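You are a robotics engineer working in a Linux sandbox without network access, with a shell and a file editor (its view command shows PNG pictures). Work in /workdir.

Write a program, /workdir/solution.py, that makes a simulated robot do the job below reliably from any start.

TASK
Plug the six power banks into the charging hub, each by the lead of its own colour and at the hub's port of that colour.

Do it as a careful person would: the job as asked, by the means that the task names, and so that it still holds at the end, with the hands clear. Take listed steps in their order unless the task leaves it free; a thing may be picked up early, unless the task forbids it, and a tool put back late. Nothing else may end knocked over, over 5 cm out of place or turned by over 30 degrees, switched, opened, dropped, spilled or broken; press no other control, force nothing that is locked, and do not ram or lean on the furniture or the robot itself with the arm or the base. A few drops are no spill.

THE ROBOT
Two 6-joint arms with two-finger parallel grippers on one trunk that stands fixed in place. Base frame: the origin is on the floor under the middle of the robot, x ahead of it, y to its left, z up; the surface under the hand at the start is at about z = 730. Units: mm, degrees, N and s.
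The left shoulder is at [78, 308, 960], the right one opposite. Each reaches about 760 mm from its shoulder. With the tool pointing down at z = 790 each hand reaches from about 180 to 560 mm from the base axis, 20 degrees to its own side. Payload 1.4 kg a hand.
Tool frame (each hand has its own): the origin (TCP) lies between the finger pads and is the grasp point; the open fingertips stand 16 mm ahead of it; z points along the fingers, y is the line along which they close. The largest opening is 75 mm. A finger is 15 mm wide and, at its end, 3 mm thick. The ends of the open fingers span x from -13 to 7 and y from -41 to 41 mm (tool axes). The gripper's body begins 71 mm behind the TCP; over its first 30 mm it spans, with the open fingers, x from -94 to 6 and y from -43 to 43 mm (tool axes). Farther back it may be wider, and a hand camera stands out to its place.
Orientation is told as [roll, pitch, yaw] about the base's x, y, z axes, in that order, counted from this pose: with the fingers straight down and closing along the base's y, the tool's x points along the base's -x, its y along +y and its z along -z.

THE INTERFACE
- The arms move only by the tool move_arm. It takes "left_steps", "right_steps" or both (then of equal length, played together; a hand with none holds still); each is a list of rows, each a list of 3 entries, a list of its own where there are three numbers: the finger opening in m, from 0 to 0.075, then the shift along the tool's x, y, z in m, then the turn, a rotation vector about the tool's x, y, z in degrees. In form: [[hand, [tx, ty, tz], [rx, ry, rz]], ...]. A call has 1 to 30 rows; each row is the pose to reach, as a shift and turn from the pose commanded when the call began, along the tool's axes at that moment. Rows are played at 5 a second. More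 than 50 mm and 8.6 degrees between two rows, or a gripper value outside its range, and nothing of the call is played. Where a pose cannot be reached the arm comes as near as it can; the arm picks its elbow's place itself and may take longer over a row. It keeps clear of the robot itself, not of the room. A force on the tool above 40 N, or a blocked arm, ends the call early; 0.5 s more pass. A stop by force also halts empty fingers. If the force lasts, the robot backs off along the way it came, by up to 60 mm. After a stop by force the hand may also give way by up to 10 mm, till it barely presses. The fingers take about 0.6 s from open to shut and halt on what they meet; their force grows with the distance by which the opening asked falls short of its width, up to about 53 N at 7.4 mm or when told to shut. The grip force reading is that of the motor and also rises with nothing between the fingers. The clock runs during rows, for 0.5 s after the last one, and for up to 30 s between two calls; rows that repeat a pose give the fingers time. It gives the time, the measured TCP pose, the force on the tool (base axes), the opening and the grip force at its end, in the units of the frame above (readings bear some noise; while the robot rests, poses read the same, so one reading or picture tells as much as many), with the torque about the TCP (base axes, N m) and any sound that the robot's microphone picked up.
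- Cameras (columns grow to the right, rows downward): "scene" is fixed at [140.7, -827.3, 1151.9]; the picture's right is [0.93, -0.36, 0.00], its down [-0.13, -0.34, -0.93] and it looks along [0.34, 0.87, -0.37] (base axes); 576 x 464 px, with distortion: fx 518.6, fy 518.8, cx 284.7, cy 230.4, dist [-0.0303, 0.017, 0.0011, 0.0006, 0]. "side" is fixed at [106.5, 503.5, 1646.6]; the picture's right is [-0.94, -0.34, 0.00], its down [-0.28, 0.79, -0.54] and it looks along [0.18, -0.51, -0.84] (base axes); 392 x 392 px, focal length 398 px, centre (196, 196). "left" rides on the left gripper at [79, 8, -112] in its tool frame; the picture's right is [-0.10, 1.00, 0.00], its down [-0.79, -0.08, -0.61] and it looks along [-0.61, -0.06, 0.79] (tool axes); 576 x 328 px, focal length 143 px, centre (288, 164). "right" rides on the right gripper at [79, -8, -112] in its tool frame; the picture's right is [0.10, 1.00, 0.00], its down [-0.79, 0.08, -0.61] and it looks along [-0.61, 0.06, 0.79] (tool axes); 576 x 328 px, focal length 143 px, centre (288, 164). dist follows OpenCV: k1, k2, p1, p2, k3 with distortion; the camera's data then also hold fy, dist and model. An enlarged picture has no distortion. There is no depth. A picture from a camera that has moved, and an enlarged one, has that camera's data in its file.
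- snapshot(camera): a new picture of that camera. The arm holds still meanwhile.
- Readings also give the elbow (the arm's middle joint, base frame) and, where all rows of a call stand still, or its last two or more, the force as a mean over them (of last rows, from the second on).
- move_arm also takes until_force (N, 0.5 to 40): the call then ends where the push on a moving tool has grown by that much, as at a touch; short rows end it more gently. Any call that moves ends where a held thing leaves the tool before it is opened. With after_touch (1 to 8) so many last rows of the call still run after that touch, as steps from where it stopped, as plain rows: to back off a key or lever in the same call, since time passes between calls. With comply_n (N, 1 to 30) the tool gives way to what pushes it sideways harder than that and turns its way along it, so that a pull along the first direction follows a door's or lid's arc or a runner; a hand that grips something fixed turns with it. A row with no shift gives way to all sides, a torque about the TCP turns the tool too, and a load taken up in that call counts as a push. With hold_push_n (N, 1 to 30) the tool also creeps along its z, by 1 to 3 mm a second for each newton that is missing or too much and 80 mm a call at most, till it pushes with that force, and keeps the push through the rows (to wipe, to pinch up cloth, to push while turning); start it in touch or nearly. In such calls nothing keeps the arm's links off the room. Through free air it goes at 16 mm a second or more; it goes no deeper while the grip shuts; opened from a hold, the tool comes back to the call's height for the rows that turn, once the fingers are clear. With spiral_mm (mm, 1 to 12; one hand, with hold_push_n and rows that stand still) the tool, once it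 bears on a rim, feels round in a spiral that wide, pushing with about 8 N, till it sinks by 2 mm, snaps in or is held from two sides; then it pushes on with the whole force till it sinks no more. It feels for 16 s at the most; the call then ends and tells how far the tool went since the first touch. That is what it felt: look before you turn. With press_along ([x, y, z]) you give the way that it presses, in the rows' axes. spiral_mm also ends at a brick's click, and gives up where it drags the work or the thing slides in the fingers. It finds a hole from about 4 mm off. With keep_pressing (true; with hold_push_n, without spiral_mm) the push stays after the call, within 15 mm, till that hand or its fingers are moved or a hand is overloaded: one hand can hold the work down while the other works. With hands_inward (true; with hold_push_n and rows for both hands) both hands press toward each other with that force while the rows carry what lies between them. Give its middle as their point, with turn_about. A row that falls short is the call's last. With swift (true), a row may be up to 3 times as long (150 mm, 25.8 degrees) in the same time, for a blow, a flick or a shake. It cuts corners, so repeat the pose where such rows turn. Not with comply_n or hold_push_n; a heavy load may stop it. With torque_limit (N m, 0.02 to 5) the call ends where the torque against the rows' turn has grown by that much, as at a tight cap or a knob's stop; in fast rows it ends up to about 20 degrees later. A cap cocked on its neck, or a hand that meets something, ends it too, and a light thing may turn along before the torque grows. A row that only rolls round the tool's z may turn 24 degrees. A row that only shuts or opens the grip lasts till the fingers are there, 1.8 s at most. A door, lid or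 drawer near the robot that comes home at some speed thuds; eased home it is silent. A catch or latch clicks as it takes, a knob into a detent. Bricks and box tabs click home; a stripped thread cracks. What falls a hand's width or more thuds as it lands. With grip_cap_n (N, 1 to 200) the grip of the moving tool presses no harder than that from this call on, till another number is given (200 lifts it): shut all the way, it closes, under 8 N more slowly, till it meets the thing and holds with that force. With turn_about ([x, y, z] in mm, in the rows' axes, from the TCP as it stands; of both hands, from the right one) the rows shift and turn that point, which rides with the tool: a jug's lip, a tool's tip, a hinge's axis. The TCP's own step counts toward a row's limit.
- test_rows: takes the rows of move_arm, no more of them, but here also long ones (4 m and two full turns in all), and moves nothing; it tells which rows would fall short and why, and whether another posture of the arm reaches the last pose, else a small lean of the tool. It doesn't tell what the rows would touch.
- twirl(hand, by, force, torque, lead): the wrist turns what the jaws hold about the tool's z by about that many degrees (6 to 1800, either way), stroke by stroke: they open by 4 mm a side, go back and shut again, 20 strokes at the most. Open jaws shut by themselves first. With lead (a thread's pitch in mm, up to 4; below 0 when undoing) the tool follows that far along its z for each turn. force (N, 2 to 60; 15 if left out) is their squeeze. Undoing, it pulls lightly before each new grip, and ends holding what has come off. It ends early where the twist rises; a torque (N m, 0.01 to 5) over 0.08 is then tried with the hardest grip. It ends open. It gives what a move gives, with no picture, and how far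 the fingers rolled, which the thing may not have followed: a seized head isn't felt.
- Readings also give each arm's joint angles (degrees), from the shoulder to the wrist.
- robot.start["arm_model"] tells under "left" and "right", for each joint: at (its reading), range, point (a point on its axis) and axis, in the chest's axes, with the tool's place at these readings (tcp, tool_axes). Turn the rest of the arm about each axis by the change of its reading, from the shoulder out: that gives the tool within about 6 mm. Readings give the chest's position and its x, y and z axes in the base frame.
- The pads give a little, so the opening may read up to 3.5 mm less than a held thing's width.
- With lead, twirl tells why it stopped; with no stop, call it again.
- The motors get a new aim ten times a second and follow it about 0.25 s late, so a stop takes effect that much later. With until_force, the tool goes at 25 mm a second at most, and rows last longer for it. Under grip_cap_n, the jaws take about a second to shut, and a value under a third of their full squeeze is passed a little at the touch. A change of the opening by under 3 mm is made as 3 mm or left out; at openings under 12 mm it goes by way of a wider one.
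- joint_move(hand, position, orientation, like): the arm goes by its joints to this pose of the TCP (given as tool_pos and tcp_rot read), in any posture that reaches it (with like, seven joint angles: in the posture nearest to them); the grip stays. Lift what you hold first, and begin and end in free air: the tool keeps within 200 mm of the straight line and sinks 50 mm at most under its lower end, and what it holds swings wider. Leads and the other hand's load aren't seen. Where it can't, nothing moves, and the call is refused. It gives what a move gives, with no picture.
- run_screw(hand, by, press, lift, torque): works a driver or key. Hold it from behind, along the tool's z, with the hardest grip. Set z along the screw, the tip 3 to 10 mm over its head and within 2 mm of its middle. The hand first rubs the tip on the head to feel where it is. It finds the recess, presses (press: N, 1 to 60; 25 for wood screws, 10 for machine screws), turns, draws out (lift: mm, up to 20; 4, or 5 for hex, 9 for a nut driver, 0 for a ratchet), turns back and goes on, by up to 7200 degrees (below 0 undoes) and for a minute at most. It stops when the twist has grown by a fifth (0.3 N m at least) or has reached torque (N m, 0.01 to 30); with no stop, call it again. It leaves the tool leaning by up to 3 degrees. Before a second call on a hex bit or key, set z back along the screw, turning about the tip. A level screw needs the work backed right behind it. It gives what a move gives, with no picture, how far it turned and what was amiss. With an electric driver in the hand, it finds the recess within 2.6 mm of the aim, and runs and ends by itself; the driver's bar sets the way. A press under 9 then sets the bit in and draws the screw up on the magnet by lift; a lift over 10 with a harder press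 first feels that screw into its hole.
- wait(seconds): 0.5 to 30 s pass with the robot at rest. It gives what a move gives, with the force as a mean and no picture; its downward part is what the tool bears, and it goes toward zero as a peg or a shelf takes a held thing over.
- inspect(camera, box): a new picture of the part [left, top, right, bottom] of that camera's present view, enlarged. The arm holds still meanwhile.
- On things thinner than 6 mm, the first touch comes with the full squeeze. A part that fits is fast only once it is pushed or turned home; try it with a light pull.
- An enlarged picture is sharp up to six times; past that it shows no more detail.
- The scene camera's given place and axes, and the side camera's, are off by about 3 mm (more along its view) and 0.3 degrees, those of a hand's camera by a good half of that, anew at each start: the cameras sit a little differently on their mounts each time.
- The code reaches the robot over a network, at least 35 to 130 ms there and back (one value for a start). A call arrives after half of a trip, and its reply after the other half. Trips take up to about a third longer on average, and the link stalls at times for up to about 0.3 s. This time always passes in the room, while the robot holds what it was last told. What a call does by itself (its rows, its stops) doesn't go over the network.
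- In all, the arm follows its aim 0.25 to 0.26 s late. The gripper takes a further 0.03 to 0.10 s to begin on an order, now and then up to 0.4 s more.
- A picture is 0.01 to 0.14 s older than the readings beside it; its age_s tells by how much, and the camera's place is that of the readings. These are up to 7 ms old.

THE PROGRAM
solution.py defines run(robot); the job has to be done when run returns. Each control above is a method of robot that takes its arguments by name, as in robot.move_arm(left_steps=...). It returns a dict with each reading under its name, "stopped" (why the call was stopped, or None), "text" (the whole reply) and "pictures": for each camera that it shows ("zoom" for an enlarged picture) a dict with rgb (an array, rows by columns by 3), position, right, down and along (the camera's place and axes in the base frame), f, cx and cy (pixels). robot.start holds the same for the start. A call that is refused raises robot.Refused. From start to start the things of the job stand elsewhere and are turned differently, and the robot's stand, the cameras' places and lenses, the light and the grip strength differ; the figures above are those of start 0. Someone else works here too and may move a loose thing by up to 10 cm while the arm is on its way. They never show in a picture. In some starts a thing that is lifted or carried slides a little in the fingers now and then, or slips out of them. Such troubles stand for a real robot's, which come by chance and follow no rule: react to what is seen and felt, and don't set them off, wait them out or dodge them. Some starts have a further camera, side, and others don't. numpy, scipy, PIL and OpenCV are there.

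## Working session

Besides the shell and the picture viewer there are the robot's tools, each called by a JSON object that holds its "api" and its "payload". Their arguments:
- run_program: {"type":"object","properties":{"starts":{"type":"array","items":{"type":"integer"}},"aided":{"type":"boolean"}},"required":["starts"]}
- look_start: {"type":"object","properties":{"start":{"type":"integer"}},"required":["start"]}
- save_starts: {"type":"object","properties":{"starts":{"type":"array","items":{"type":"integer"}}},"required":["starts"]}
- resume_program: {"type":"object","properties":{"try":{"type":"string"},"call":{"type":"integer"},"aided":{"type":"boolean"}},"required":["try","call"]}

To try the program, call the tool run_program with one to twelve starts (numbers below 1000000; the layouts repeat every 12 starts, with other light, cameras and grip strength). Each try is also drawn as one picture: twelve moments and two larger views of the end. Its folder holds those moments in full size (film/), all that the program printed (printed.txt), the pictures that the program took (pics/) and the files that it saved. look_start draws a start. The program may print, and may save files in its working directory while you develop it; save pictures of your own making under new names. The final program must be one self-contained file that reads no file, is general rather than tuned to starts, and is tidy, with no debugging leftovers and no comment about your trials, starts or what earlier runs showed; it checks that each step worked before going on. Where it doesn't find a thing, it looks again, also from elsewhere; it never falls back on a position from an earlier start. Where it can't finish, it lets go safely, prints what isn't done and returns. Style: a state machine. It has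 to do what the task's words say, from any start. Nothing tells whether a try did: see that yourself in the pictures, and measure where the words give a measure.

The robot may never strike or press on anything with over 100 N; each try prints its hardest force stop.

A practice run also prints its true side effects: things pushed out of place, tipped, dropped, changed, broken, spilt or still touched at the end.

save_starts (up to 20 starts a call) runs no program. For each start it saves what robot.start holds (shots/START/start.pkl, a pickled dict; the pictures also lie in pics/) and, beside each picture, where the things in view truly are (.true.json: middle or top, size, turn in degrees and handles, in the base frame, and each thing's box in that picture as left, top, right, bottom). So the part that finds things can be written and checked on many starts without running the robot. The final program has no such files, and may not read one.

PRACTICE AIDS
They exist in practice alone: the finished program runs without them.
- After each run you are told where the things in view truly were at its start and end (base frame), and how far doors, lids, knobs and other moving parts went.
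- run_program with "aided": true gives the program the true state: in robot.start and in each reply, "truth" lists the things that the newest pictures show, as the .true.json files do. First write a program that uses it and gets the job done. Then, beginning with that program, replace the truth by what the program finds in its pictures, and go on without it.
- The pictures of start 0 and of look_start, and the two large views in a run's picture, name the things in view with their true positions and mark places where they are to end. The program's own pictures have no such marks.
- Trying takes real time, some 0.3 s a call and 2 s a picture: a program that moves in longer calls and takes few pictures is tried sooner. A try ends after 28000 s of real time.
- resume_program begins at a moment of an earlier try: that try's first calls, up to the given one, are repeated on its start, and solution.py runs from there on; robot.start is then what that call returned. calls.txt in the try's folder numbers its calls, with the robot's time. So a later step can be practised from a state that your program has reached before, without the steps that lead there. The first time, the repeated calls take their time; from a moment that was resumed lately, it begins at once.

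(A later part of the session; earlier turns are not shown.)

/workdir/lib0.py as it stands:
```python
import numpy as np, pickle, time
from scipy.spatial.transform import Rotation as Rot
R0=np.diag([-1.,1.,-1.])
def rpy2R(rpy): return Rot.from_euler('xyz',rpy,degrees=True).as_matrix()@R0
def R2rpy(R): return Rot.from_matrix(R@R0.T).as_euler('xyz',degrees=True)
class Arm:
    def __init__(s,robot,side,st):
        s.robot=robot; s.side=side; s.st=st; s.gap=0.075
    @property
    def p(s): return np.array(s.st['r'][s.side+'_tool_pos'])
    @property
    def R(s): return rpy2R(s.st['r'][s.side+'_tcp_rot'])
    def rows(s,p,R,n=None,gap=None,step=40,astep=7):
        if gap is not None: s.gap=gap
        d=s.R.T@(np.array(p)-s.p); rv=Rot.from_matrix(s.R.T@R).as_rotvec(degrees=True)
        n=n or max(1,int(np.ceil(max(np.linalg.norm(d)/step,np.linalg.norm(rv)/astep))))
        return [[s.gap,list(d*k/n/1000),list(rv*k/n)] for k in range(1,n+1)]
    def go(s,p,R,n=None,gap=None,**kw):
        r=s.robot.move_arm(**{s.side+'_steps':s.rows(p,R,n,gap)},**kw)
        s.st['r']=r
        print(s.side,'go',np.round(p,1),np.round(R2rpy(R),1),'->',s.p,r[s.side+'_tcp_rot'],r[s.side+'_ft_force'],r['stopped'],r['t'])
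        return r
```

```bash
cd /workdir; ls runs/003_start0 runs/003_start0/pics; cut -c1-400 runs/003_start0/printed.txt | head -70; cat runs/003_start0/calls.txt | cut -c1-200
```

```text
runs/003_start0:
calls.txt
film
film.png
pics
printed.txt
solution.py

runs/003_start0/pics:
000_left.json
000_left.png
000_right.json
000_right.png
000_scene.json
000_scene.png
000_side.json
000_side.png
003_right.json
003_right.png
004_zoom.json
004_zoom.png
007_right.json
007_right.png
009_zoom.json
009_zoom.png
010_zoom.json
010_zoom.png
011_zoom.json
011_zoom.png
012_zoom.json
012_zoom.png
right go [ 470 -130  820] [  0. -25.   0.] -> [ 472.6 -129.3  826.7] [0.7, -25.6, -0.3] [1.7, 0.6, 0.9] None 1.7
t: 1.7
left_tool_pos: [286.8, 426.1, 967.9]
left_tcp_rot: [0.6, -0.1, 0.2]
left_ft_force: [0.8, -0.5, 0.3]
left_wrist_torque: [-0.02, 0.0, -0.01]
left_finger_gap: 75.0
left_finger_force: 0.1
left_joint angles: [-24.7, 5.5, 0.0, 101.5, 72.6, 90.5, -24.5]
left_elbow: [101.0, 319.1, 1222.9]
right_tool_pos: [472.6, -129.3, 826.7]
right_tcp_rot: [0.7, -25.6, -0.3]
right_ft_force: [1.7, 0.6, 0.9]
right_wrist_torque: [0.02, 0.05, -0.03]
right_finger_gap: 75.0
right_finger_force: 0.0
right_joint angles: [23.9, 33.0, 0.0, 98.7, 24.4, 99.5, 22.0]
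right_elbow: [209.9, -233.8, 1181.0]
right joints allow a turn about the tool's z of: [90.0, -140.0]
chest position: [0.0, 0.1, 960.0]
chest axes: [[1.0, 0.0, 0.0], [0.0, 1.0, 0.0], [0.0, 0.0, 1.0]]
dict_keys(['stopped', 'text', 't', 'left_tool_pos', 'left_tcp_rot', 'left_ft_force', 'left_wrist_torque', 'left_finger_gap', 'left_finger_force', 'left_joint angles', 'left_elbow', 'right_tool_pos', 'right_tcp_rot', 'right_ft_force', 'right_wrist_torque', 'right_finger_gap', 'right_finger_force', 'right_joint angles', 'right_elbow', "right joints allow a turn about the tool's z of", 'chest positio
right go [ 470 -130  820] [  0. -25.   0.] -> [ 470.3 -130.3  819.4] [0.0, -24.9, 0.0] [0.2, -0.8, 0.9] None 2.6
taken 2.3271915912628174
['orange lead', 'orange large plug', 'orange small plug', 'red lead', 'red large plug', 'red small plug', 'blue lead', 'blue large plug', 'blue small plug', 'yellow lead', 'yellow large plug', 'yellow small plug', 'purple lead', 'purple large plug', 'purple small plug', 'green lead']
2.98 times; it has an f, cx and cy of its own 2.849184513092041
{'position': array([ 351.5, -137.8,  887.5]), 'right': array([-0.0891,  0.995 , -0.0435]), 'down': array([0.4548, 0.0795, 0.8871]), 'along': array([ 0.8861,  0.0593, -0.4597]), 'f': 426.5, 'cx': 288.0, 'cy': 310.1, 'age_s': 0.033, 'rgb': (328, 576, 3)}
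right go [ 490 -100  775] [  0. -25.   0.] -> [ 485.5 -102.6  772. ] [-0.4, -24.3, 0.3] [-3.2, -2.4, 0.9] None 4.0
right go [ 490 -100  775] [  0. -25.   0.] -> [492.5 -99.1 774.7] [0.0, -25.3, -0.1] [1.2, -0.1, -1.0] None 4.9
[{'name': 'orange lead', 'centre': [355.0, 100.0, 732.0], 'corners': [[271.0, 80.0, 732.0], [286.0, 47.0, 732.0], [457.0, 125.0, 735.0], [439.0, 166.0, 734.0]], 'top_z': 735.0}, {'name': 'orange large plug', 'centre': [474.0, 134.0, 734.0], 'size': [16.0, 9.0, 43.0], 'yaw': -64.0, 'tilt': 90, 'foot_top_z': [730.0, 739.0]}, {'name': 'orange small plug', 'centre': [455.0, 173.0, 734.0], 'size': [12.
{'position': array([ 373.7, -106.2,  841.9]), 'right': array([-0.0864,  0.9953, -0.0431]), 'down': array([0.4489, 0.0775, 0.8902]), 'along': array([ 0.8894,  0.0576, -0.4536]), 'f': 488.7, 'cx': 288.0, 'cy': 184.5, 'age_s': 0.026, 'rgb': (328, 576, 3)} 5.230201482772827
{'position': array([ 373.7, -106.2,  841.9]), 'right': array([-0.0864,  0.9953, -0.0431]), 'down': array([0.449 , 0.0775, 0.8901]), 'along': array([ 0.8894,  0.0576, -0.4536]), 'f': 853.1, 'cx': 288.0, 'cy': 202.8, 'age_s': 0.033, 'rgb': (328, 576, 3)} 5.654165983200073
{'position': array([ 373.7, -106.2,  841.9]), 'right': array([-0.0864,  0.9953, -0.0431]), 'down': array([0.449 , 0.0775, 0.8901]), 'along': array([ 0.8894,  0.0576, -0.4536]), 'f': 468.1, 'cx': 288.0, 'cy': 471.6, 'age_s': 0.036, 'rgb': (328, 576, 3)} 6.051217317581177
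{'position': array([ 140.7, -827.3, 1151.9]), 'right': array([ 0.9326, -0.3609,  0.    ]), 'down': array([-0.1329, -0.3434, -0.9297]), 'along': array([ 0.3355,  0.8671, -0.3682]), 'f': 1080.2, 'cx': 46.2, 'cy': 105.7, 'age_s': 0.044, 'rgb': (461, 576, 3)} 6.62129282951355
1 1.7 s move_arm
2 2.6 s move_arm
3 2.7 s snapshot
4 2.9 s inspect
5 4.0 s move_arm
6 4.9 s move_arm
7 5.0 s snapshot
8 5.2 s inspect
9 5.3 s inspect
10 5.5 s inspect
11 5.7 s inspect
```

View /workdir/runs/003_start0/film.png

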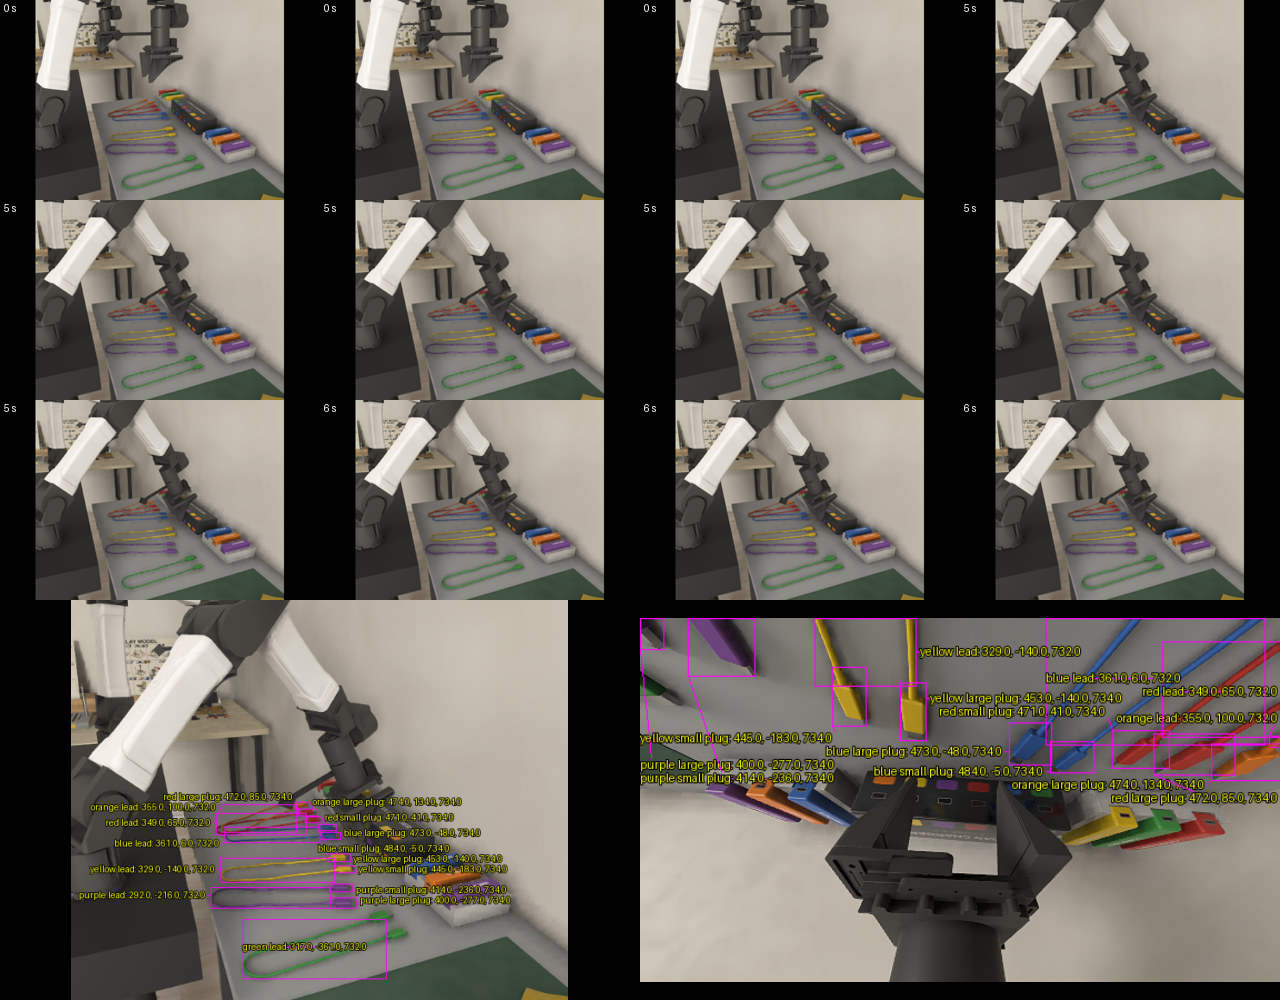

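```bash
cd /workdir; cat > mont.py <<'EOF'
import sys
from PIL import Image, ImageDraw
def mont(files,out,cols=2,scale=1.0,rot=True):
    ims=[]
    for f in files:
        im=Image.open(f).convert('RGB')
        if rot and im.size==(576,328): im=im.rotate(180)
        if scale!=1: im=im.resize((int(im.width*scale),int(im.height*scale)),Image.LANCZOS)
        ImageDraw.Draw(im).text((2,2),f.split('/')[-1],fill=(255,255,0))
        ims.append(im)
    w=max(i.width for i in ims);h=max(i.height for i in ims)
    rows=(len(ims)+cols-1)//cols
    W=Image.new('RGB',(w*cols,h*rows))
    for k,i in enumerate(ims): W.paste(i,((k%cols)*w,(k//cols)*h))
    W.save(out)
if __name__=='__main__':
    mont(sys.argv[3:],'v/m.png',int(sys.argv[1]),float(sys.argv[2]))
EOF
python3 mont.py 2 1.4 runs/003_start0/pics/{004,009,010,011}_zoom.png
```

```text
(no output)
```

View /workdir/v/m.png

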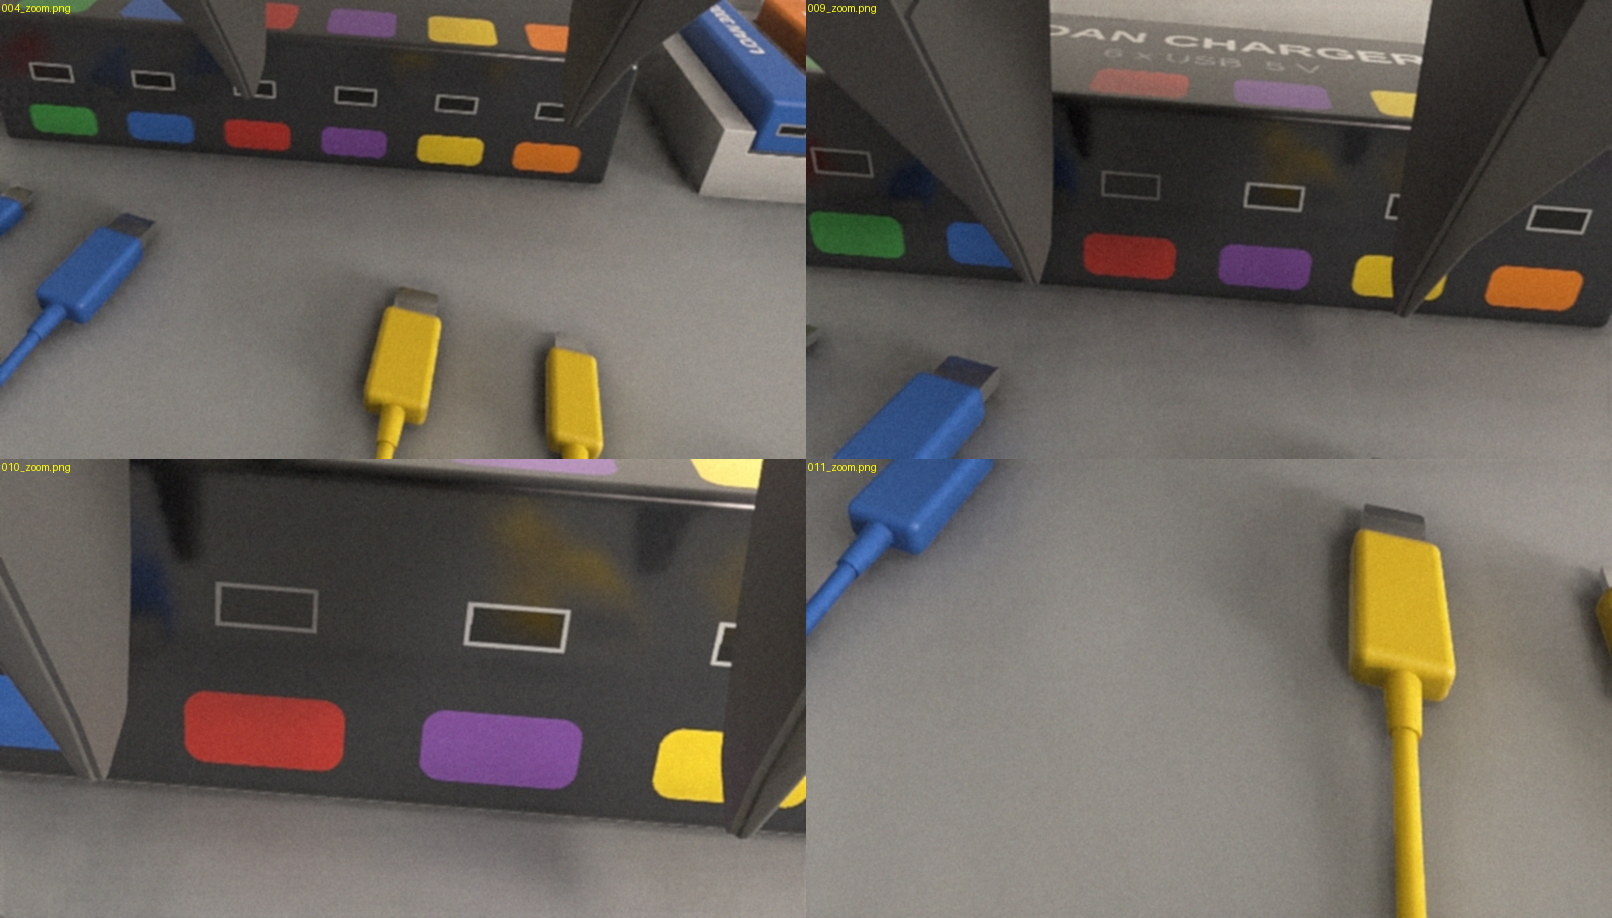

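```bash
cd /workdir; cat lib0.py > solution.py; cat >> solution.py <<'EOF'
def run(robot):
    st={'r':robot.start}
    L=Arm(robot,'left',st); Rr=Arm(robot,'right',st)
    def z(cam,box):
        r=robot.inspect(camera=cam,box=box)
        tr=r.get('truth') or []
        print(len(tr),[t for t in tr if 'lead' not in t['name'] and 'plug' not in t['name']])
    for k in range(2): Rr.go([490,-240,790],rpy2R([0,-25,0]))
    robot.snapshot(camera='right')
    z('right',[192,100,384,210]); z('right',[240,130,336,185]); z('right',[240,160,336,215])
    for k in range(2): Rr.go([500,-240,800],rpy2R([0,-45,0]))
    robot.snapshot(camera='right')
    z('right',[192,70,384,180]); z('right',[240,100,336,155])
    for k in range(2): Rr.go([500,-60,800],rpy2R([0,-45,0]))
    robot.snapshot(camera='right')
    z('right',[162,50,414,194]); z('right',[240,100,336,155])
    for k in range(2): Rr.go([450,-200,900],rpy2R([0,-25,0]))
    for k in range(2): L.go([490,130,790],rpy2R([0,-25,0]))
    robot.snapshot(camera='left')
    z('left',[192,100,384,210]); z('left',[240,130,336,185])
    robot.snapshot(camera='scene'); robot.snapshot(camera='side')
    z('scene',[400,290,500,370])
    z('side',[30,180,110,260])
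    z('side',[80,110,150,190])
EOF
```

```text
(no output)
```

{"api": "run_program", "payload": {"starts": [0], "aided": true}}

```text
start 0: the program ran to its end; ended at 17 s after 28 calls; force stops 0; side effects: none; picture: runs/004_start0/film.png
truly, at the start (base frame, mm): orange lead middle [355.0, 100.0, 732.0]; orange large plug middle [474.0, 134.0, 734.0], turned -64.0 degrees; orange small plug middle [455.0, 173.0, 734.0], turned -64.0 degrees; red lead middle [349.0, 65.0, 732.0]; red large plug middle [472.0, 85.0, 734.0], turned -91.0 degrees; red small plug middle [471.0, 41.0, 734.0], turned -91.0 degrees; blue lead middle [361.0, 6.0, 732.0]; blue large plug middle [473.0, -48.0, 734.0], turned -105.0 degrees; blue small plug middle [484.0, -5.0, 734.0], turned -105.0 degrees; yellow lead middle [329.0, -140.0, 732.0]; yellow large plug middle [453.0, -140.0, 734.0], turned -100.0 degrees; yellow small plug middle [445.0, -183.0, 734.0], turned -100.0 degrees; purple lead middle [292.0, -216.0, 732.0]; purple large plug middle [400.0, -277.0, 734.0], turned -109.0 degrees; purple small plug middle [414.0, -236.0, 734.0], turned -109.0 degrees; green lead middle [317.0, -361.0, 732.0]
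truly, at the end (base frame, mm): orange lead middle [355.0, 100.0, 732.0]; orange large plug middle [474.0, 134.0, 734.0], turned -64.0 degrees; orange small plug middle [455.0, 173.0, 734.0], turned -64.0 degrees; red lead middle [349.0, 65.0, 732.0]; red large plug middle [472.0, 85.0, 734.0], turned -91.0 degrees; red small plug middle [471.0, 41.0, 734.0], turned -91.0 degrees; blue lead middle [361.0, 6.0, 732.0]; blue large plug middle [473.0, -48.0, 734.0], turned -105.0 degrees; blue small plug middle [484.0, -5.0, 734.0], turned -105.0 degrees; yellow lead middle [329.0, -140.0, 732.0]; yellow large plug middle [453.0, -140.0, 734.0], turned -100.0 degrees; yellow small plug middle [445.0, -183.0, 734.0], turned -100.0 degrees; purple lead middle [292.0, -216.0, 732.0]; purple large plug middle [400.0, -277.0, 734.0], turned -109.0 degrees; purple small plug middle [414.0, -236.0, 734.0], turned -109.0 degrees; green lead middle [317.0, -361.0, 732.0]
right go [ 490 -240  790] [  0. -25.   0.] -> [ 491.6 -236.6  796.2] [0.2, -25.6, -0.2] [-1.8, 0.3, 1.5] None 1.9
right go [ 490 -240  790] [  0. -25.   0.] -> [ 489.5 -240.4  788.1] [-0.1, -24.8, -0.1] [-0.9, -0.4, 0.4] None 2.8
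16 []
16 []
16 []
right go [ 500 -240  800] [  0. -45.   0.] -> [ 498.2 -243.8  791.2] [0.3, -43.7, -0.2] [2.9, -0.1, -1.5] None 4.7
right go [ 500 -240  800] [  0. -45.   0.] -> [ 499.5 -240.6  800. ] [-0.3, -45.2, 0.3] [0.7, -1.0, -3.4] None 5.5
16 []
16 []
right go [500 -60 800] [  0. -45.   0.] -> [500.4 -58.6 808. ] [0.1, -46.1, 0.4] [-1.5, -1.1, -0.2] None 7.7
right go [500 -60 800] [  0. -45.   0.] -> [499.3 -60.3 799.2] [-0.1, -44.9, -0.1] [-3.9, -2.2, 0.5] None 8.5
16 []
16 []
right go [ 450 -200  900] [  0. -25.   0.] -> [ 449.3 -199.7  891.1] [-0.6, -24.3, -0.2] [0.9, 1.3, -0.8] None 10.7
right go [ 450 -200  900] [  0. -25.   0.] -> [ 449.  -199.3  898.9] [0.0, -24.4, 0.0] [0.5, -0.1, -1.5] None 11.5
left go [490 130 790] [  0. -25.   0.] -> [487.7 130.4 791.7] [-0.1, -24.6, -0.3] [-4.0, 2.3, 0.8] None 14.3
left go [490 130 790] [  0. -25.   0.] -> [490.2 130.4 790.4] [0.1, -25.0, -0.1] [-1.8, 1.4, -0.1] None 15.2
16 []
16 []
16 []
16 []
16 []
```

```bash
cd /workdir; ls runs/004_start0/pics/*zoom.png | wc -l; python3 mont.py 3 1.1 $(ls runs/004_start0/pics/*zoom.png | head -9)
```

```text
12
```

View /workdir/v/m.png

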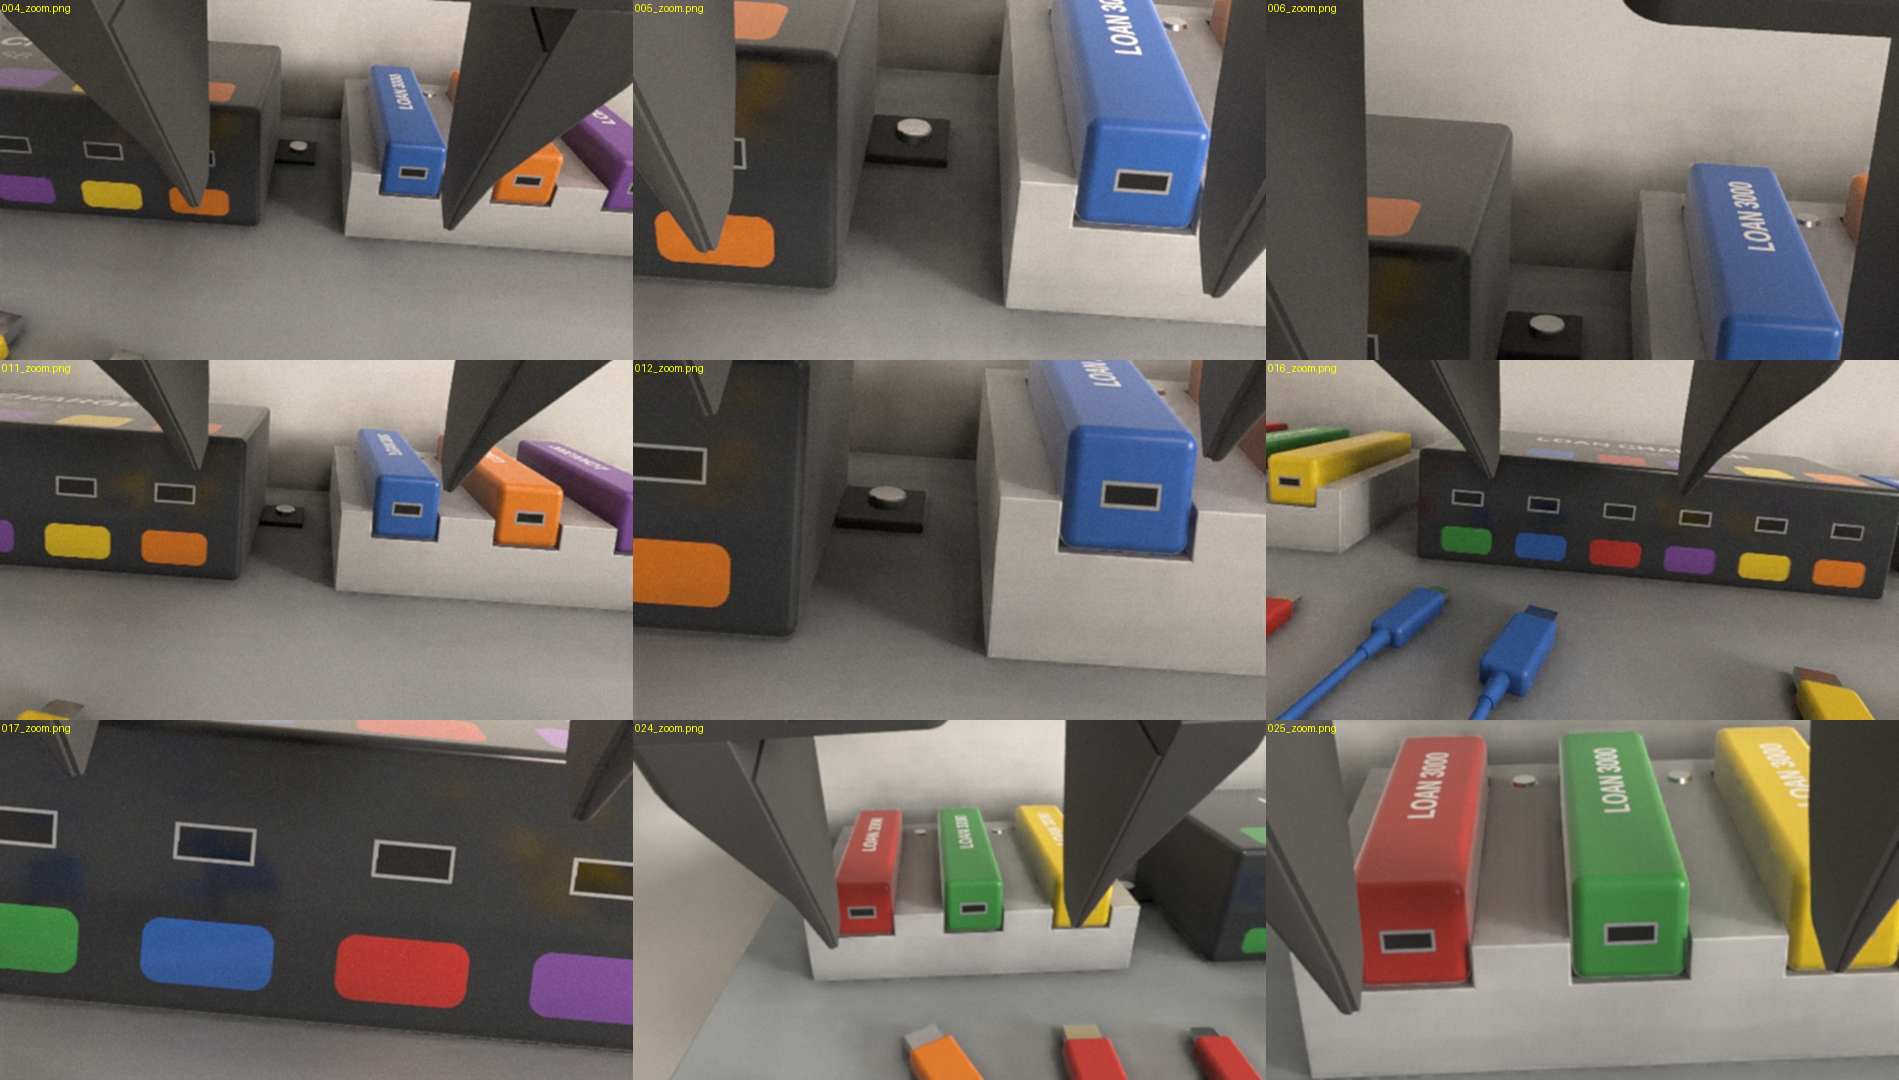

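```bash
cd /workdir; cat lib0.py > solution.py; cat >> solution.py <<'EOF'
def run(robot):
    st={'r':robot.start}
    A={'left':Arm(robot,'left',st),'right':Arm(robot,'right',st)}
    rng=np.random.default_rng(1)
    log=[]
    def z(cam,box):
        r=robot.inspect(camera=cam,box=box)
        log.append((cam,r['pictures']['zoom'],{k:v for k,v in st['r'].items() if k not in('pictures','truth')}))
    for side,sg in (('right',-1),('left',1)):
        a=A[side]
        for k in range(30):
            y=rng.uniform(-60,300)*sg-(40 if side=='left' else 20)
            if side=='left': y=max(y,-20)
            p=[rng.uniform(350,490),y,rng.uniform(790,900)]
            rpy=[rng.uniform(-8,8),rng.uniform(-45,-5),rng.uniform(-25,25)]
            a.go(p,rpy2R(rpy))
            z(side,[0,0,576,328])
            # zoom on the hub front
            pic=log[-1][1]; d=np.array([545,-60,750])-pic['position']
            u=288+143*d@pic['right']/(d@pic['along']); v=164+143*d@pic['down']/(d@pic['along'])
            u=np.clip(u,110,576-110); v=np.clip(v,63,328-63)
            z(side,[int(u-110),int(v-62),int(u+110),int(v+63)])
        a.go([330,sg*350,950],rpy2R([0,0,0]))
    pickle.dump(log,open('calib.pkl','wb'))
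EOF
```

```text
(no output)
```

{"api": "run_program", "payload": {"starts": [0]}}

```text
start 0: the program ran to its end; ended at 128 s after 182 calls; force stops 0; side effects: none; picture: runs/005_start0/film.png
truly, at the start (base frame, mm): orange lead middle [355.0, 100.0, 732.0]; orange large plug middle [474.0, 134.0, 734.0], turned -64.0 degrees; orange small plug middle [455.0, 173.0, 734.0], turned -64.0 degrees; red lead middle [349.0, 65.0, 732.0]; red large plug middle [472.0, 85.0, 734.0], turned -91.0 degrees; red small plug middle [471.0, 41.0, 734.0], turned -91.0 degrees; blue lead middle [361.0, 6.0, 732.0]; blue large plug middle [473.0, -48.0, 734.0], turned -105.0 degrees; blue small plug middle [484.0, -5.0, 734.0], turned -105.0 degrees; yellow lead middle [329.0, -140.0, 732.0]; yellow large plug middle [453.0, -140.0, 734.0], turned -100.0 degrees; yellow small plug middle [445.0, -183.0, 734.0], turned -100.0 degrees; purple lead middle [292.0, -216.0, 732.0]; purple large plug middle [400.0, -277.0, 734.0], turned -109.0 degrees; purple small plug middle [414.0, -236.0, 734.0], turned -109.0 degrees; green lead middle [317.0, -361.0, 732.0]
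truly, at the end (base frame, mm): orange lead middle [355.0, 100.0, 732.0]; orange large plug middle [474.0, 134.0, 734.0], turned -64.0 degrees; orange small plug middle [455.0, 173.0, 734.0], turned -64.0 degrees; red lead middle [349.0, 65.0, 732.0]; red large plug middle [472.0, 85.0, 734.0], turned -91.0 degrees; red small plug middle [471.0, 41.0, 734.0], turned -91.0 degrees; blue lead middle [361.0, 6.0, 732.0]; blue large plug middle [473.0, -48.0, 734.0], turned -105.0 degrees; blue small plug middle [484.0, -5.0, 734.0], turned -105.0 degrees; yellow lead middle [329.0, -140.0, 732.0]; yellow large plug middle [453.0, -140.0, 734.0], turned -100.0 degrees; yellow small plug middle [445.0, -183.0, 734.0], turned -100.0 degrees; purple lead middle [292.0, -216.0, 732.0]; purple large plug middle [400.0, -277.0, 734.0], turned -109.0 degrees; purple small plug middle [414.0, -236.0, 734.0], turned -109.0 degrees; green lead middle [317.0, -361.0, 732.0]
0.4 -20.  800.3] [  1.6 -34.6 -11.8] -> [396.  -17.5 800.6] [1.5, -33.2, -12.3] [-2.7, 3.0, -0.5] None 86.6
left go [363.7   3.8 871.5] [  2.4 -20.7 -23.3] -> [363.    2.3 863.2] [2.9, -20.7, -23.1] [1.9, -2.8, -1.0] None 88.1
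left go [445.9  54.6 807.2] [ -1.8 -44.2 -20.9] -> [451.2  49.6 820.9] [-2.5, -45.7, -20.5] [-0.4, -0.7, 0.9] None 89.9
left go [408.1 -20.  841. ] [  6.2 -32.3 -23.9] -> [406.  -16.2 836. ] [5.8, -32.1, -24.3] [-0.3, 1.0, -0.3] None 91.5
left go [358.7 197.4 800.2] [  7.4 -14.9  -8.1] -> [357.3 196.4 797.2] [8.0, -14.4, -8.0] [1.8, -0.1, -0.5] None 93.9
left go [404.1 -20.  827.3] [  6.  -28.2 -20.9] -> [402.8 -18.  831.9] [5.4, -28.3, -20.5] [-1.0, 0.0, 0.3] None 96.2
left go [437.1 233.6 802.8] [ -6.2 -26.4 -20.4] -> [439.1 231.8 804.1] [-5.4, -26.7, -20.4] [-1.0, -0.2, 0.9] None 98.6
left go [436.3 127.4 793.5] [  4.9 -13.5  20.8] -> [435.4 129.6 795.7] [4.5, -13.2, 20.6] [0.0, 0.1, -0.5] None 101.0
left go [447.  141.3 808. ] [ -7.6 -42.4  23.2] -> [446.  140.5 801. ] [-6.8, -41.7, 22.9] [1.5, -1.3, -1.1] None 103.0
left go [482.6 132.5 828.4] [  4.1 -42.4 -16.7] -> [480.3 131.1 828.4] [4.3, -42.3, -16.8] [-0.6, 0.2, -1.0] None 105.0
left go [ 4.270e+02 -2.000e-01  8.513e+02] [ -0.  -28.    3.8] -> [428.1   1.3 859.2] [-0.3, -28.7, 3.4] [-3.3, 2.9, -1.1] None 106.7
left go [414.1 248.  882.1] [ -7.1 -29.6   3. ] -> [415.5 247.3 877.6] [-6.9, -29.3, 3.6] [3.5, -1.3, 0.0] None 109.1
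left go [385.  123.3 833.9] [  7.2 -19.    4.2] -> [380.9 124.4 836.5] [6.3, -19.3, 3.8] [-2.6, 2.7, 0.4] None 110.9
left go [357.3 -20.  813.3] [ -5.8  -5.7 -24.9] -> [360.8 -19.5 813.2] [-5.2, -5.9, -24.2] [-2.8, 4.1, -0.4] None 113.0
left go [358.2  31.7 860.4] [ -7.3 -42.3 -21. ] -> [357.3  29.3 855.5] [-7.7, -41.0, -21.3] [3.1, -3.1, -0.6] None 115.2
left go [430.7  -2.2 878.6] [ -3.7 -33.7  16.2] -> [4.301e+02 4.000e-01 8.843e+02] [-4.6, -34.4, 16.6] [-3.5, 4.2, -0.8] None 117.4
left go [367.8 168.5 878.7] [  5.3 -37.9   6.3] -> [368.2 166.  877.9] [6.1, -37.7, 6.4] [1.5, -2.4, 1.1] None 119.3
left go [384.1 -20.  844.3] [  0.4 -25.8   2.1] -> [383.7 -16.6 847.6] [0.3, -26.2, 1.8] [-2.8, 3.6, -0.8] None 121.3
left go [459.  -20.  820.6] [  6.6 -24.4  -9.8] -> [457.1 -25.1 821.4] [6.4, -24.8, -9.5] [-3.5, 3.6, -0.7] None 123.1
left go [417.9 -20.  831.4] [  2.  -25.1 -23.2] -> [420.5 -16.2 822.8] [1.9, -23.8, -23.1] [3.6, -2.9, -0.1] None 124.7
left go [330 350 950] [0. 0. 0.] -> [327.9 348.6 952. ] [-0.2, -0.3, 0.0] [-2.4, -0.6, -1.2] None 127.7
```

```bash
cd /workdir; ls runs; ls runs/005*/ | head
```

```text
002_start7
003_start0
004_start0
005_start0
calib.pkl
calls.txt
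film
film.png
pics
printed.txt
solution.py
```

```bash
cd /workdir; python3 mont.py 4 0.8 $(ls runs/005_start0/pics/*zoom.png | awk 'NR%2==0' | awk 'NR%4==0') runs/005_start0/pics/002_zoom.png
```

```text
(no output)
```

View /workdir/v/m.png

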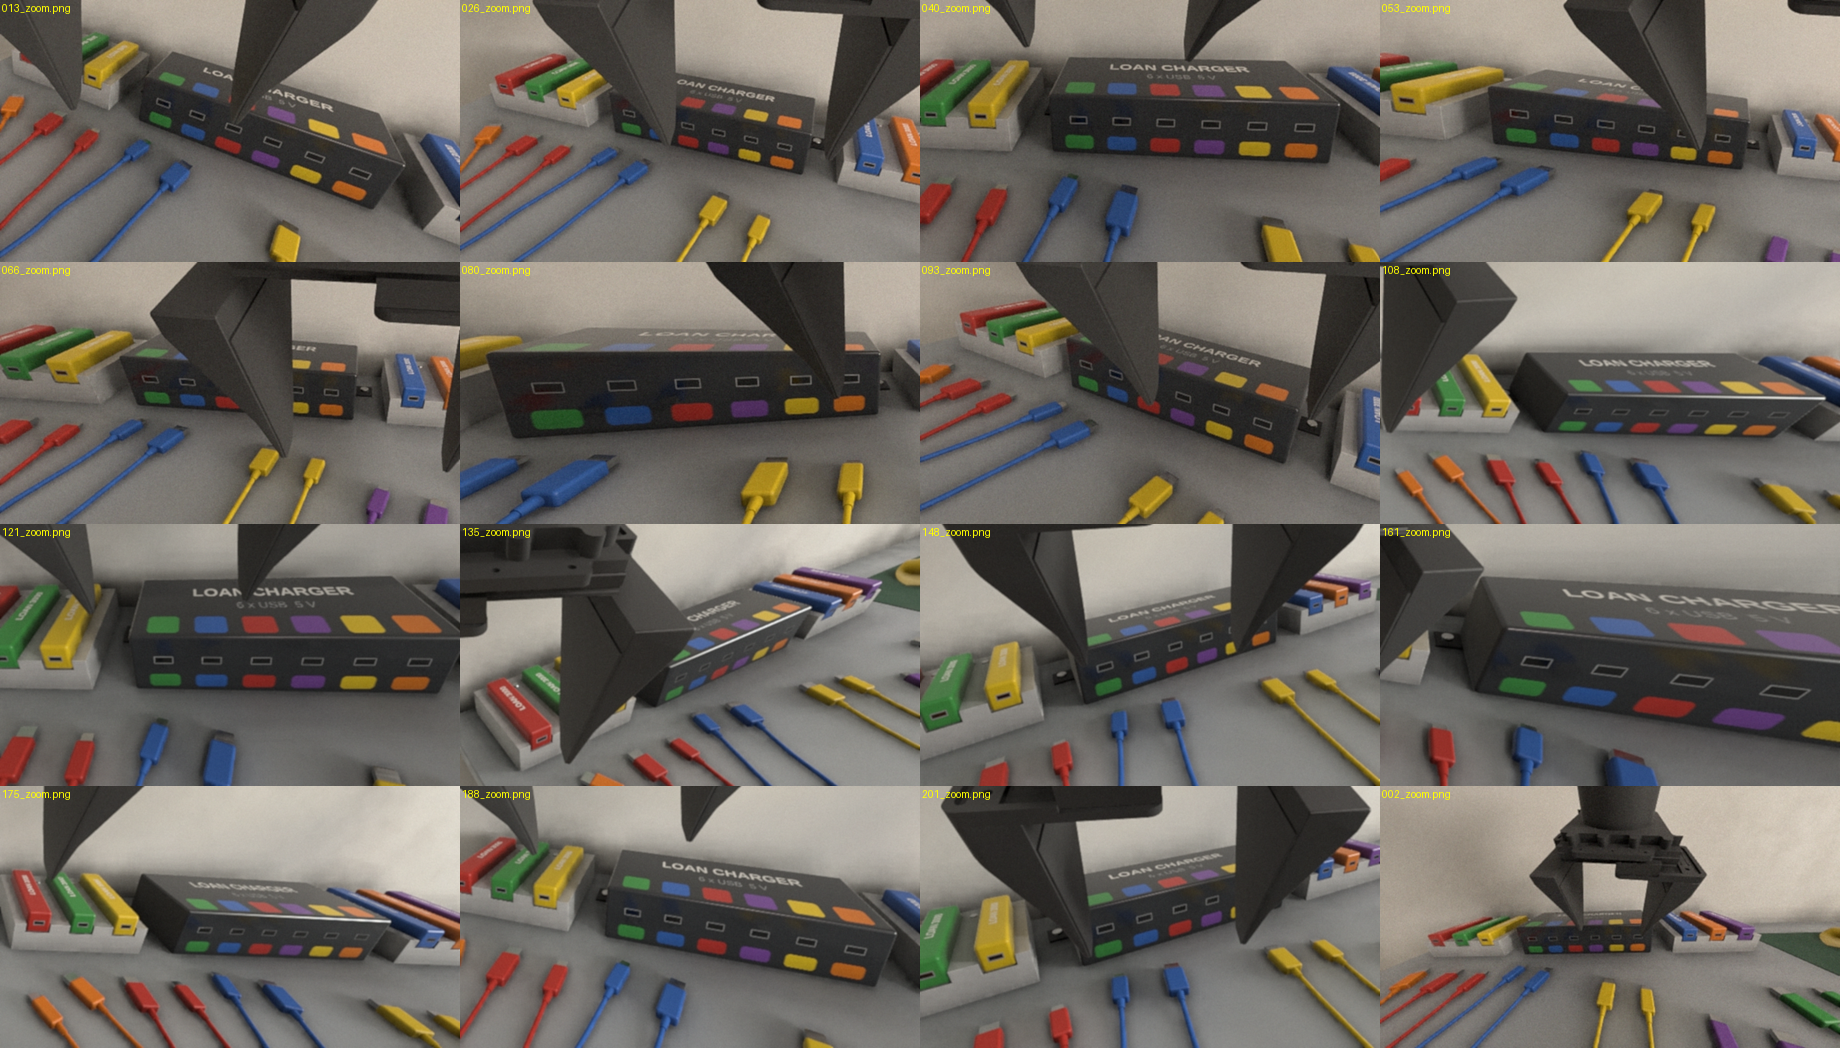

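```bash
cd /workdir; cat > hue.py <<'EOF'
import numpy as np, cv2, pickle
from PIL import Image
def wb(rgb):
    f=rgb.astype(np.float32)
    mx=f.max(2);mn=f.min(2)
    m=(mx>60)&(mx<235)&((mx-mn)<0.3*mx)
    g=np.median(f[m]/f[m].mean(1,keepdims=True),0)
    return np.clip(f/g,0,255),g
W=np.zeros((24*30,720,3),np.uint8)
k=0
for i in range(12):
    for cam in('left','right'):
        rgb=np.array(Image.open(f'shots/{i}/pics/000_{cam}.png').convert('RGB'))
        f,g=wb(rgb)
        hsv=cv2.cvtColor(f/255,cv2.COLOR_RGB2HSV)
        m=(hsv[...,1]>0.45)&(hsv[...,2]>0.2)
        h=np.histogram((hsv[...,0][m]+30)%360,bins=360,range=(0,360))[0]
        print(i,cam,g.round(2),np.median(f).round())
        for b in range(360):
            c=cv2.cvtColor(np.float32([[[(b-30)%360,1,1]]]),cv2.COLOR_HSV2RGB)[0,0]*255
            hh=int(min(28,np.sqrt(h[b])*4))
            W[k*30+29-hh:k*30+29,2*b:2*b+2]=c
        k+=1
for d in range(0,360,30): W[:,2*d]=90
Image.fromarray(W).save('v/m.png')
EOF
python3 hue.py | paste - - 
```

```text
0 left [1.05 1.01 0.93] 124.0	0 right [1.06 1.01 0.93] 118.0
1 left [1.08 1.01 0.91] 104.0	1 right [1.04 1.01 0.94] 107.0
2 left [1.04 1.01 0.94] 120.0	2 right [1.04 1.   0.95] 111.0
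3 left [1.02 1.   0.98] 126.0	3 right [1.02 0.99 0.99] 132.0
4 left [1.03 1.02 0.94] 131.0	4 right [1.04 1.02 0.94] 116.0
5 left [1.08 0.99 0.93] 129.0	5 right [1.03 1.02 0.95] 158.0
6 left [1.01 0.99 0.99] 131.0	6 right [0.99 1.   1.01] 131.0
7 left [1.02 1.   0.97] 131.0	7 right [0.98 1.   1.02] 127.0
8 left [1.   1.02 0.98] 118.0	8 right [1.03 1.   0.96] 139.0
9 left [1.04 1.02 0.94] 124.0	9 right [1.05 1.01 0.94] 132.0
10 left [1.01 1.   0.98] 115.0	10 right [1.   1.01 0.98] 132.0
11 left [1.12 1.   0.89] 127.0	11 right [1.09 1.01 0.89] 126.0
```

View /workdir/v/m.png

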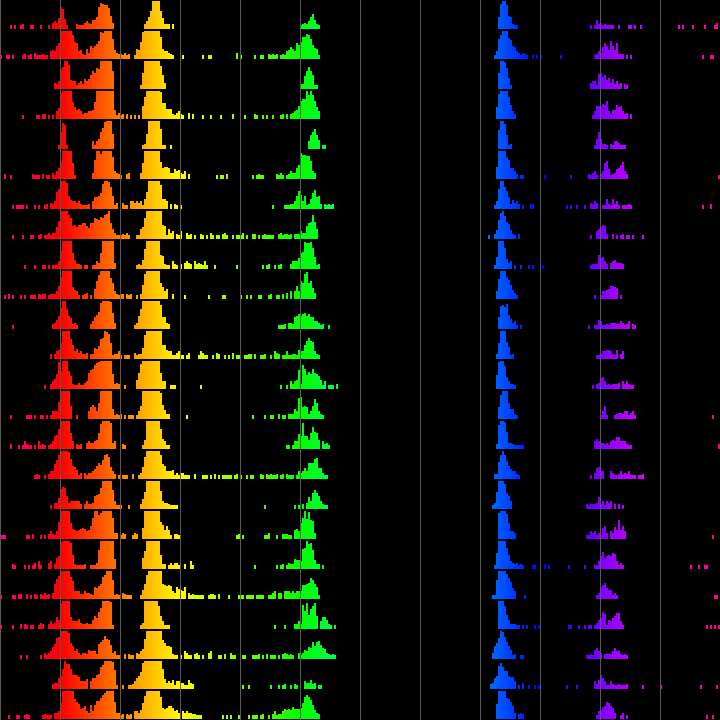

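```bash
cd /workdir; cat > vis0.py <<'EOF'
import numpy as np, cv2, pickle
from scipy.spatial.transform import Rotation as Rot
from scipy.optimize import least_squares
NAMES=['red','orange','yellow','green','blue','purple']
HUES=np.array([2,23,46,124,221,275.])
def gain(rgb):
    f=rgb.astype(np.float32)
    mx=f.max(2);mn=f.min(2)
    m=(mx>60)&(mx<235)&((mx-mn)<0.3*mx)
    return np.median(f[m]/f[m].mean(1,keepdims=True),0)
def classes(rgb,g=None,smin=0.3):
    g=gain(rgb) if g is None else g
    f=cv2.GaussianBlur(rgb.astype(np.float32)/g,(0,0),0.6)
    hsv=cv2.cvtColor(f/255,cv2.COLOR_RGB2HSV)
    chroma=f.max(2)-f.min(2)
    d=np.abs((hsv[...,0,None]-HUES+180)%360-180)
    k=d.argmin(2)
    ok=(hsv[...,1]>smin)&(chroma>28)&(d.min(2)<25)
    return np.where(ok,k,-1),chroma
def camR(p): 
    M=np.stack([p['right'],p['down'],p['along']],1); u,s,vt=np.linalg.svd(M); return u@vt
def proj(p,X,R=None,t=None):
    R=camR(p) if R is None else R; t=p['position'] if t is None else t
    c=(np.asarray(X)-t)@R
    return np.stack([p['cx']+p['f']*c[...,0]/c[...,2],p['cy']+p['f']*c[...,1]/c[...,2]],-1)
def blobs(rgb):
    k,ch=classes(rgb)
    out=[]
    for c in range(6):
        n,lab,st,cen=cv2.connectedComponentsWithStats((k==c).astype(np.uint8))
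        for i in range(1,n):
            if st[i,4]<30: continue
            m=lab==i
            lvl=np.percentile(ch[m],75)
            md=cv2.dilate(m.astype(np.uint8),np.ones((5,5)))>0
            w=np.clip((ch/lvl-0.25)/0.5,0,1)*md
            ys,xs=np.nonzero(md); ww=w[ys,xs]
            mu=np.array([(xs*ww).sum(),(ys*ww).sum()])/ww.sum()
            D=np.stack([xs,ys],1)-mu; C=(D*ww[:,None]).T@D/ww.sum()
            out.append(dict(c=c,mu=mu,C=C,area=ww.sum(),fill=ww.sum()/(12*np.sqrt(np.linalg.det(C)))))
    return out
EOF
cat > t1.py <<'EOF'
from vis0 import *
log=pickle.load(open('runs/005_start0/calib.pkl','rb'))
for i in (17,65,79):
    cam,p,r=log[i]
    print(cam,p['position'],p['f'],p['cx'],p['cy'])
    for b in blobs(p['rgb']):
        d=camR(p)@np.array([(b['mu'][0]-p['cx'])/p['f'],(b['mu'][1]-p['cy'])/p['f'],1])
        X=p['position']+d*(738-p['position'][2])/d[2]
        if b['fill']>0.9: print('  ',NAMES[b['c']],b['mu'].round(1),round(b['area']),round(b['fill'],2),X.round())
EOF
python3 t1.py
```

```text
right [340.1 -66.5 910.3] 374.5 411.1 340.7
   red [568.2 138.1] 408 0.92 [475.  92. 738.]
   red [269.  139.4] 835 1.02 [543. -72. 738.]
   red [260.5 219.6] 818 1.01 [635. -74. 738.]
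   orange [29.1 78.5] 1325 1.01 [ 546. -183.  738.]
   orange [ 25.3 175.9] 1101 1.0 [ 638. -222.  738.]
   yellow [117.5 101.1] 1168 1.02 [ 545. -147.  738.]
   yellow [108.6 190.8] 1150 1.01 [ 636. -175.  738.]
   green [391.4 170.4] 631 1.01 [541.   4. 738.]
   green [383.2 242.8] 609 1.01 [633.  30. 738.]
   blue [351.4  45.6] 2711 0.97 [470. -40. 738.]
   blue [333.3 155.7] 734 1.02 [542. -34. 738.]
   blue [324.9 231.8] 707 1.01 [634. -23. 738.]
   purple [197.4 121.3] 998 1.02 [ 544. -110.  738.]
   purple [188.8 206. ] 959 1.01 [ 636. -125.  738.]
left [332.2  45.2 854. ] 374.5 413.7 175.8
   red [433.2  41. ] 1317 0.94 [460.  42. 738.]
   red [529.7  38.7] 1935 0.98 [466.  84. 738.]
   red [243.8 132.3] 626 1.01 [521. -79. 738.]
   red [233.7 202.5] 159 0.91 [ 642. -158.  738.]
   orange [ 86.6 138.6] 568 1.01 [ 511. -176.  738.]
   orange [ 84.8 207.4] 318 0.99 [ 626. -295.  738.]
   orange [ 19.4 219.2] 395 0.96 [ 645. -387.  738.]
   yellow [35.7 40.1] 2019 0.92 [ 434. -121.  738.]
   yellow [137.8 136.6] 588 1.01 [ 514. -144.  738.]
   yellow [136.4 206.1] 329 0.99 [ 633. -248.  738.]
   green [354.8 127.9] 680 1.01 [527. -11. 738.]
   green [356.4 200.1] 273 1.01 [659. -45. 738.]
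   blue [296.6 129.3] 566 0.97 [523. -46. 738.]
   purple [190.2 134.5] 619 1.01 [ 518. -112.  738.]
left [372.8 276.7 965.9] 374.5 542.0 73.7
   red [334.   21.5] 793 0.95 [456.  93. 738.]
   red [250.5 141.7] 168 1.0 [510. -74. 738.]
   red [245.5 190. ] 315 1.01 [ 559. -153.  738.]
   orange [175.3 176.1] 139 1.0 [ 504. -175.  738.]
   orange [166.7 222.7] 260 1.0 [ 551. -277.  738.]
   yellow [373.   97.1] 64 0.95 [528.  57. 738.]
   yellow [199.1 165.2] 149 1.0 [ 506. -142.  738.]
   yellow [191.6 212.3] 280 1.0 [ 554. -236.  738.]
   yellow [ 12.7 266.6] 814 0.99 [ 507. -502.  738.]
   green [307.1 115.8] 194 0.99 [514.  -5. 738.]
   green [297.4 163.1] 134 0.94 [557. -73. 738.]
   blue [278.  129.1] 186 1.0 [512. -40. 738.]
   blue [274.4 177.8] 336 1.01 [ 561. -112.  738.]
   purple [224.1 153.8] 158 0.99 [ 508. -108.  738.]
   purple [217.8 201.4] 282 1.01 [ 556. -195.  738.]
```

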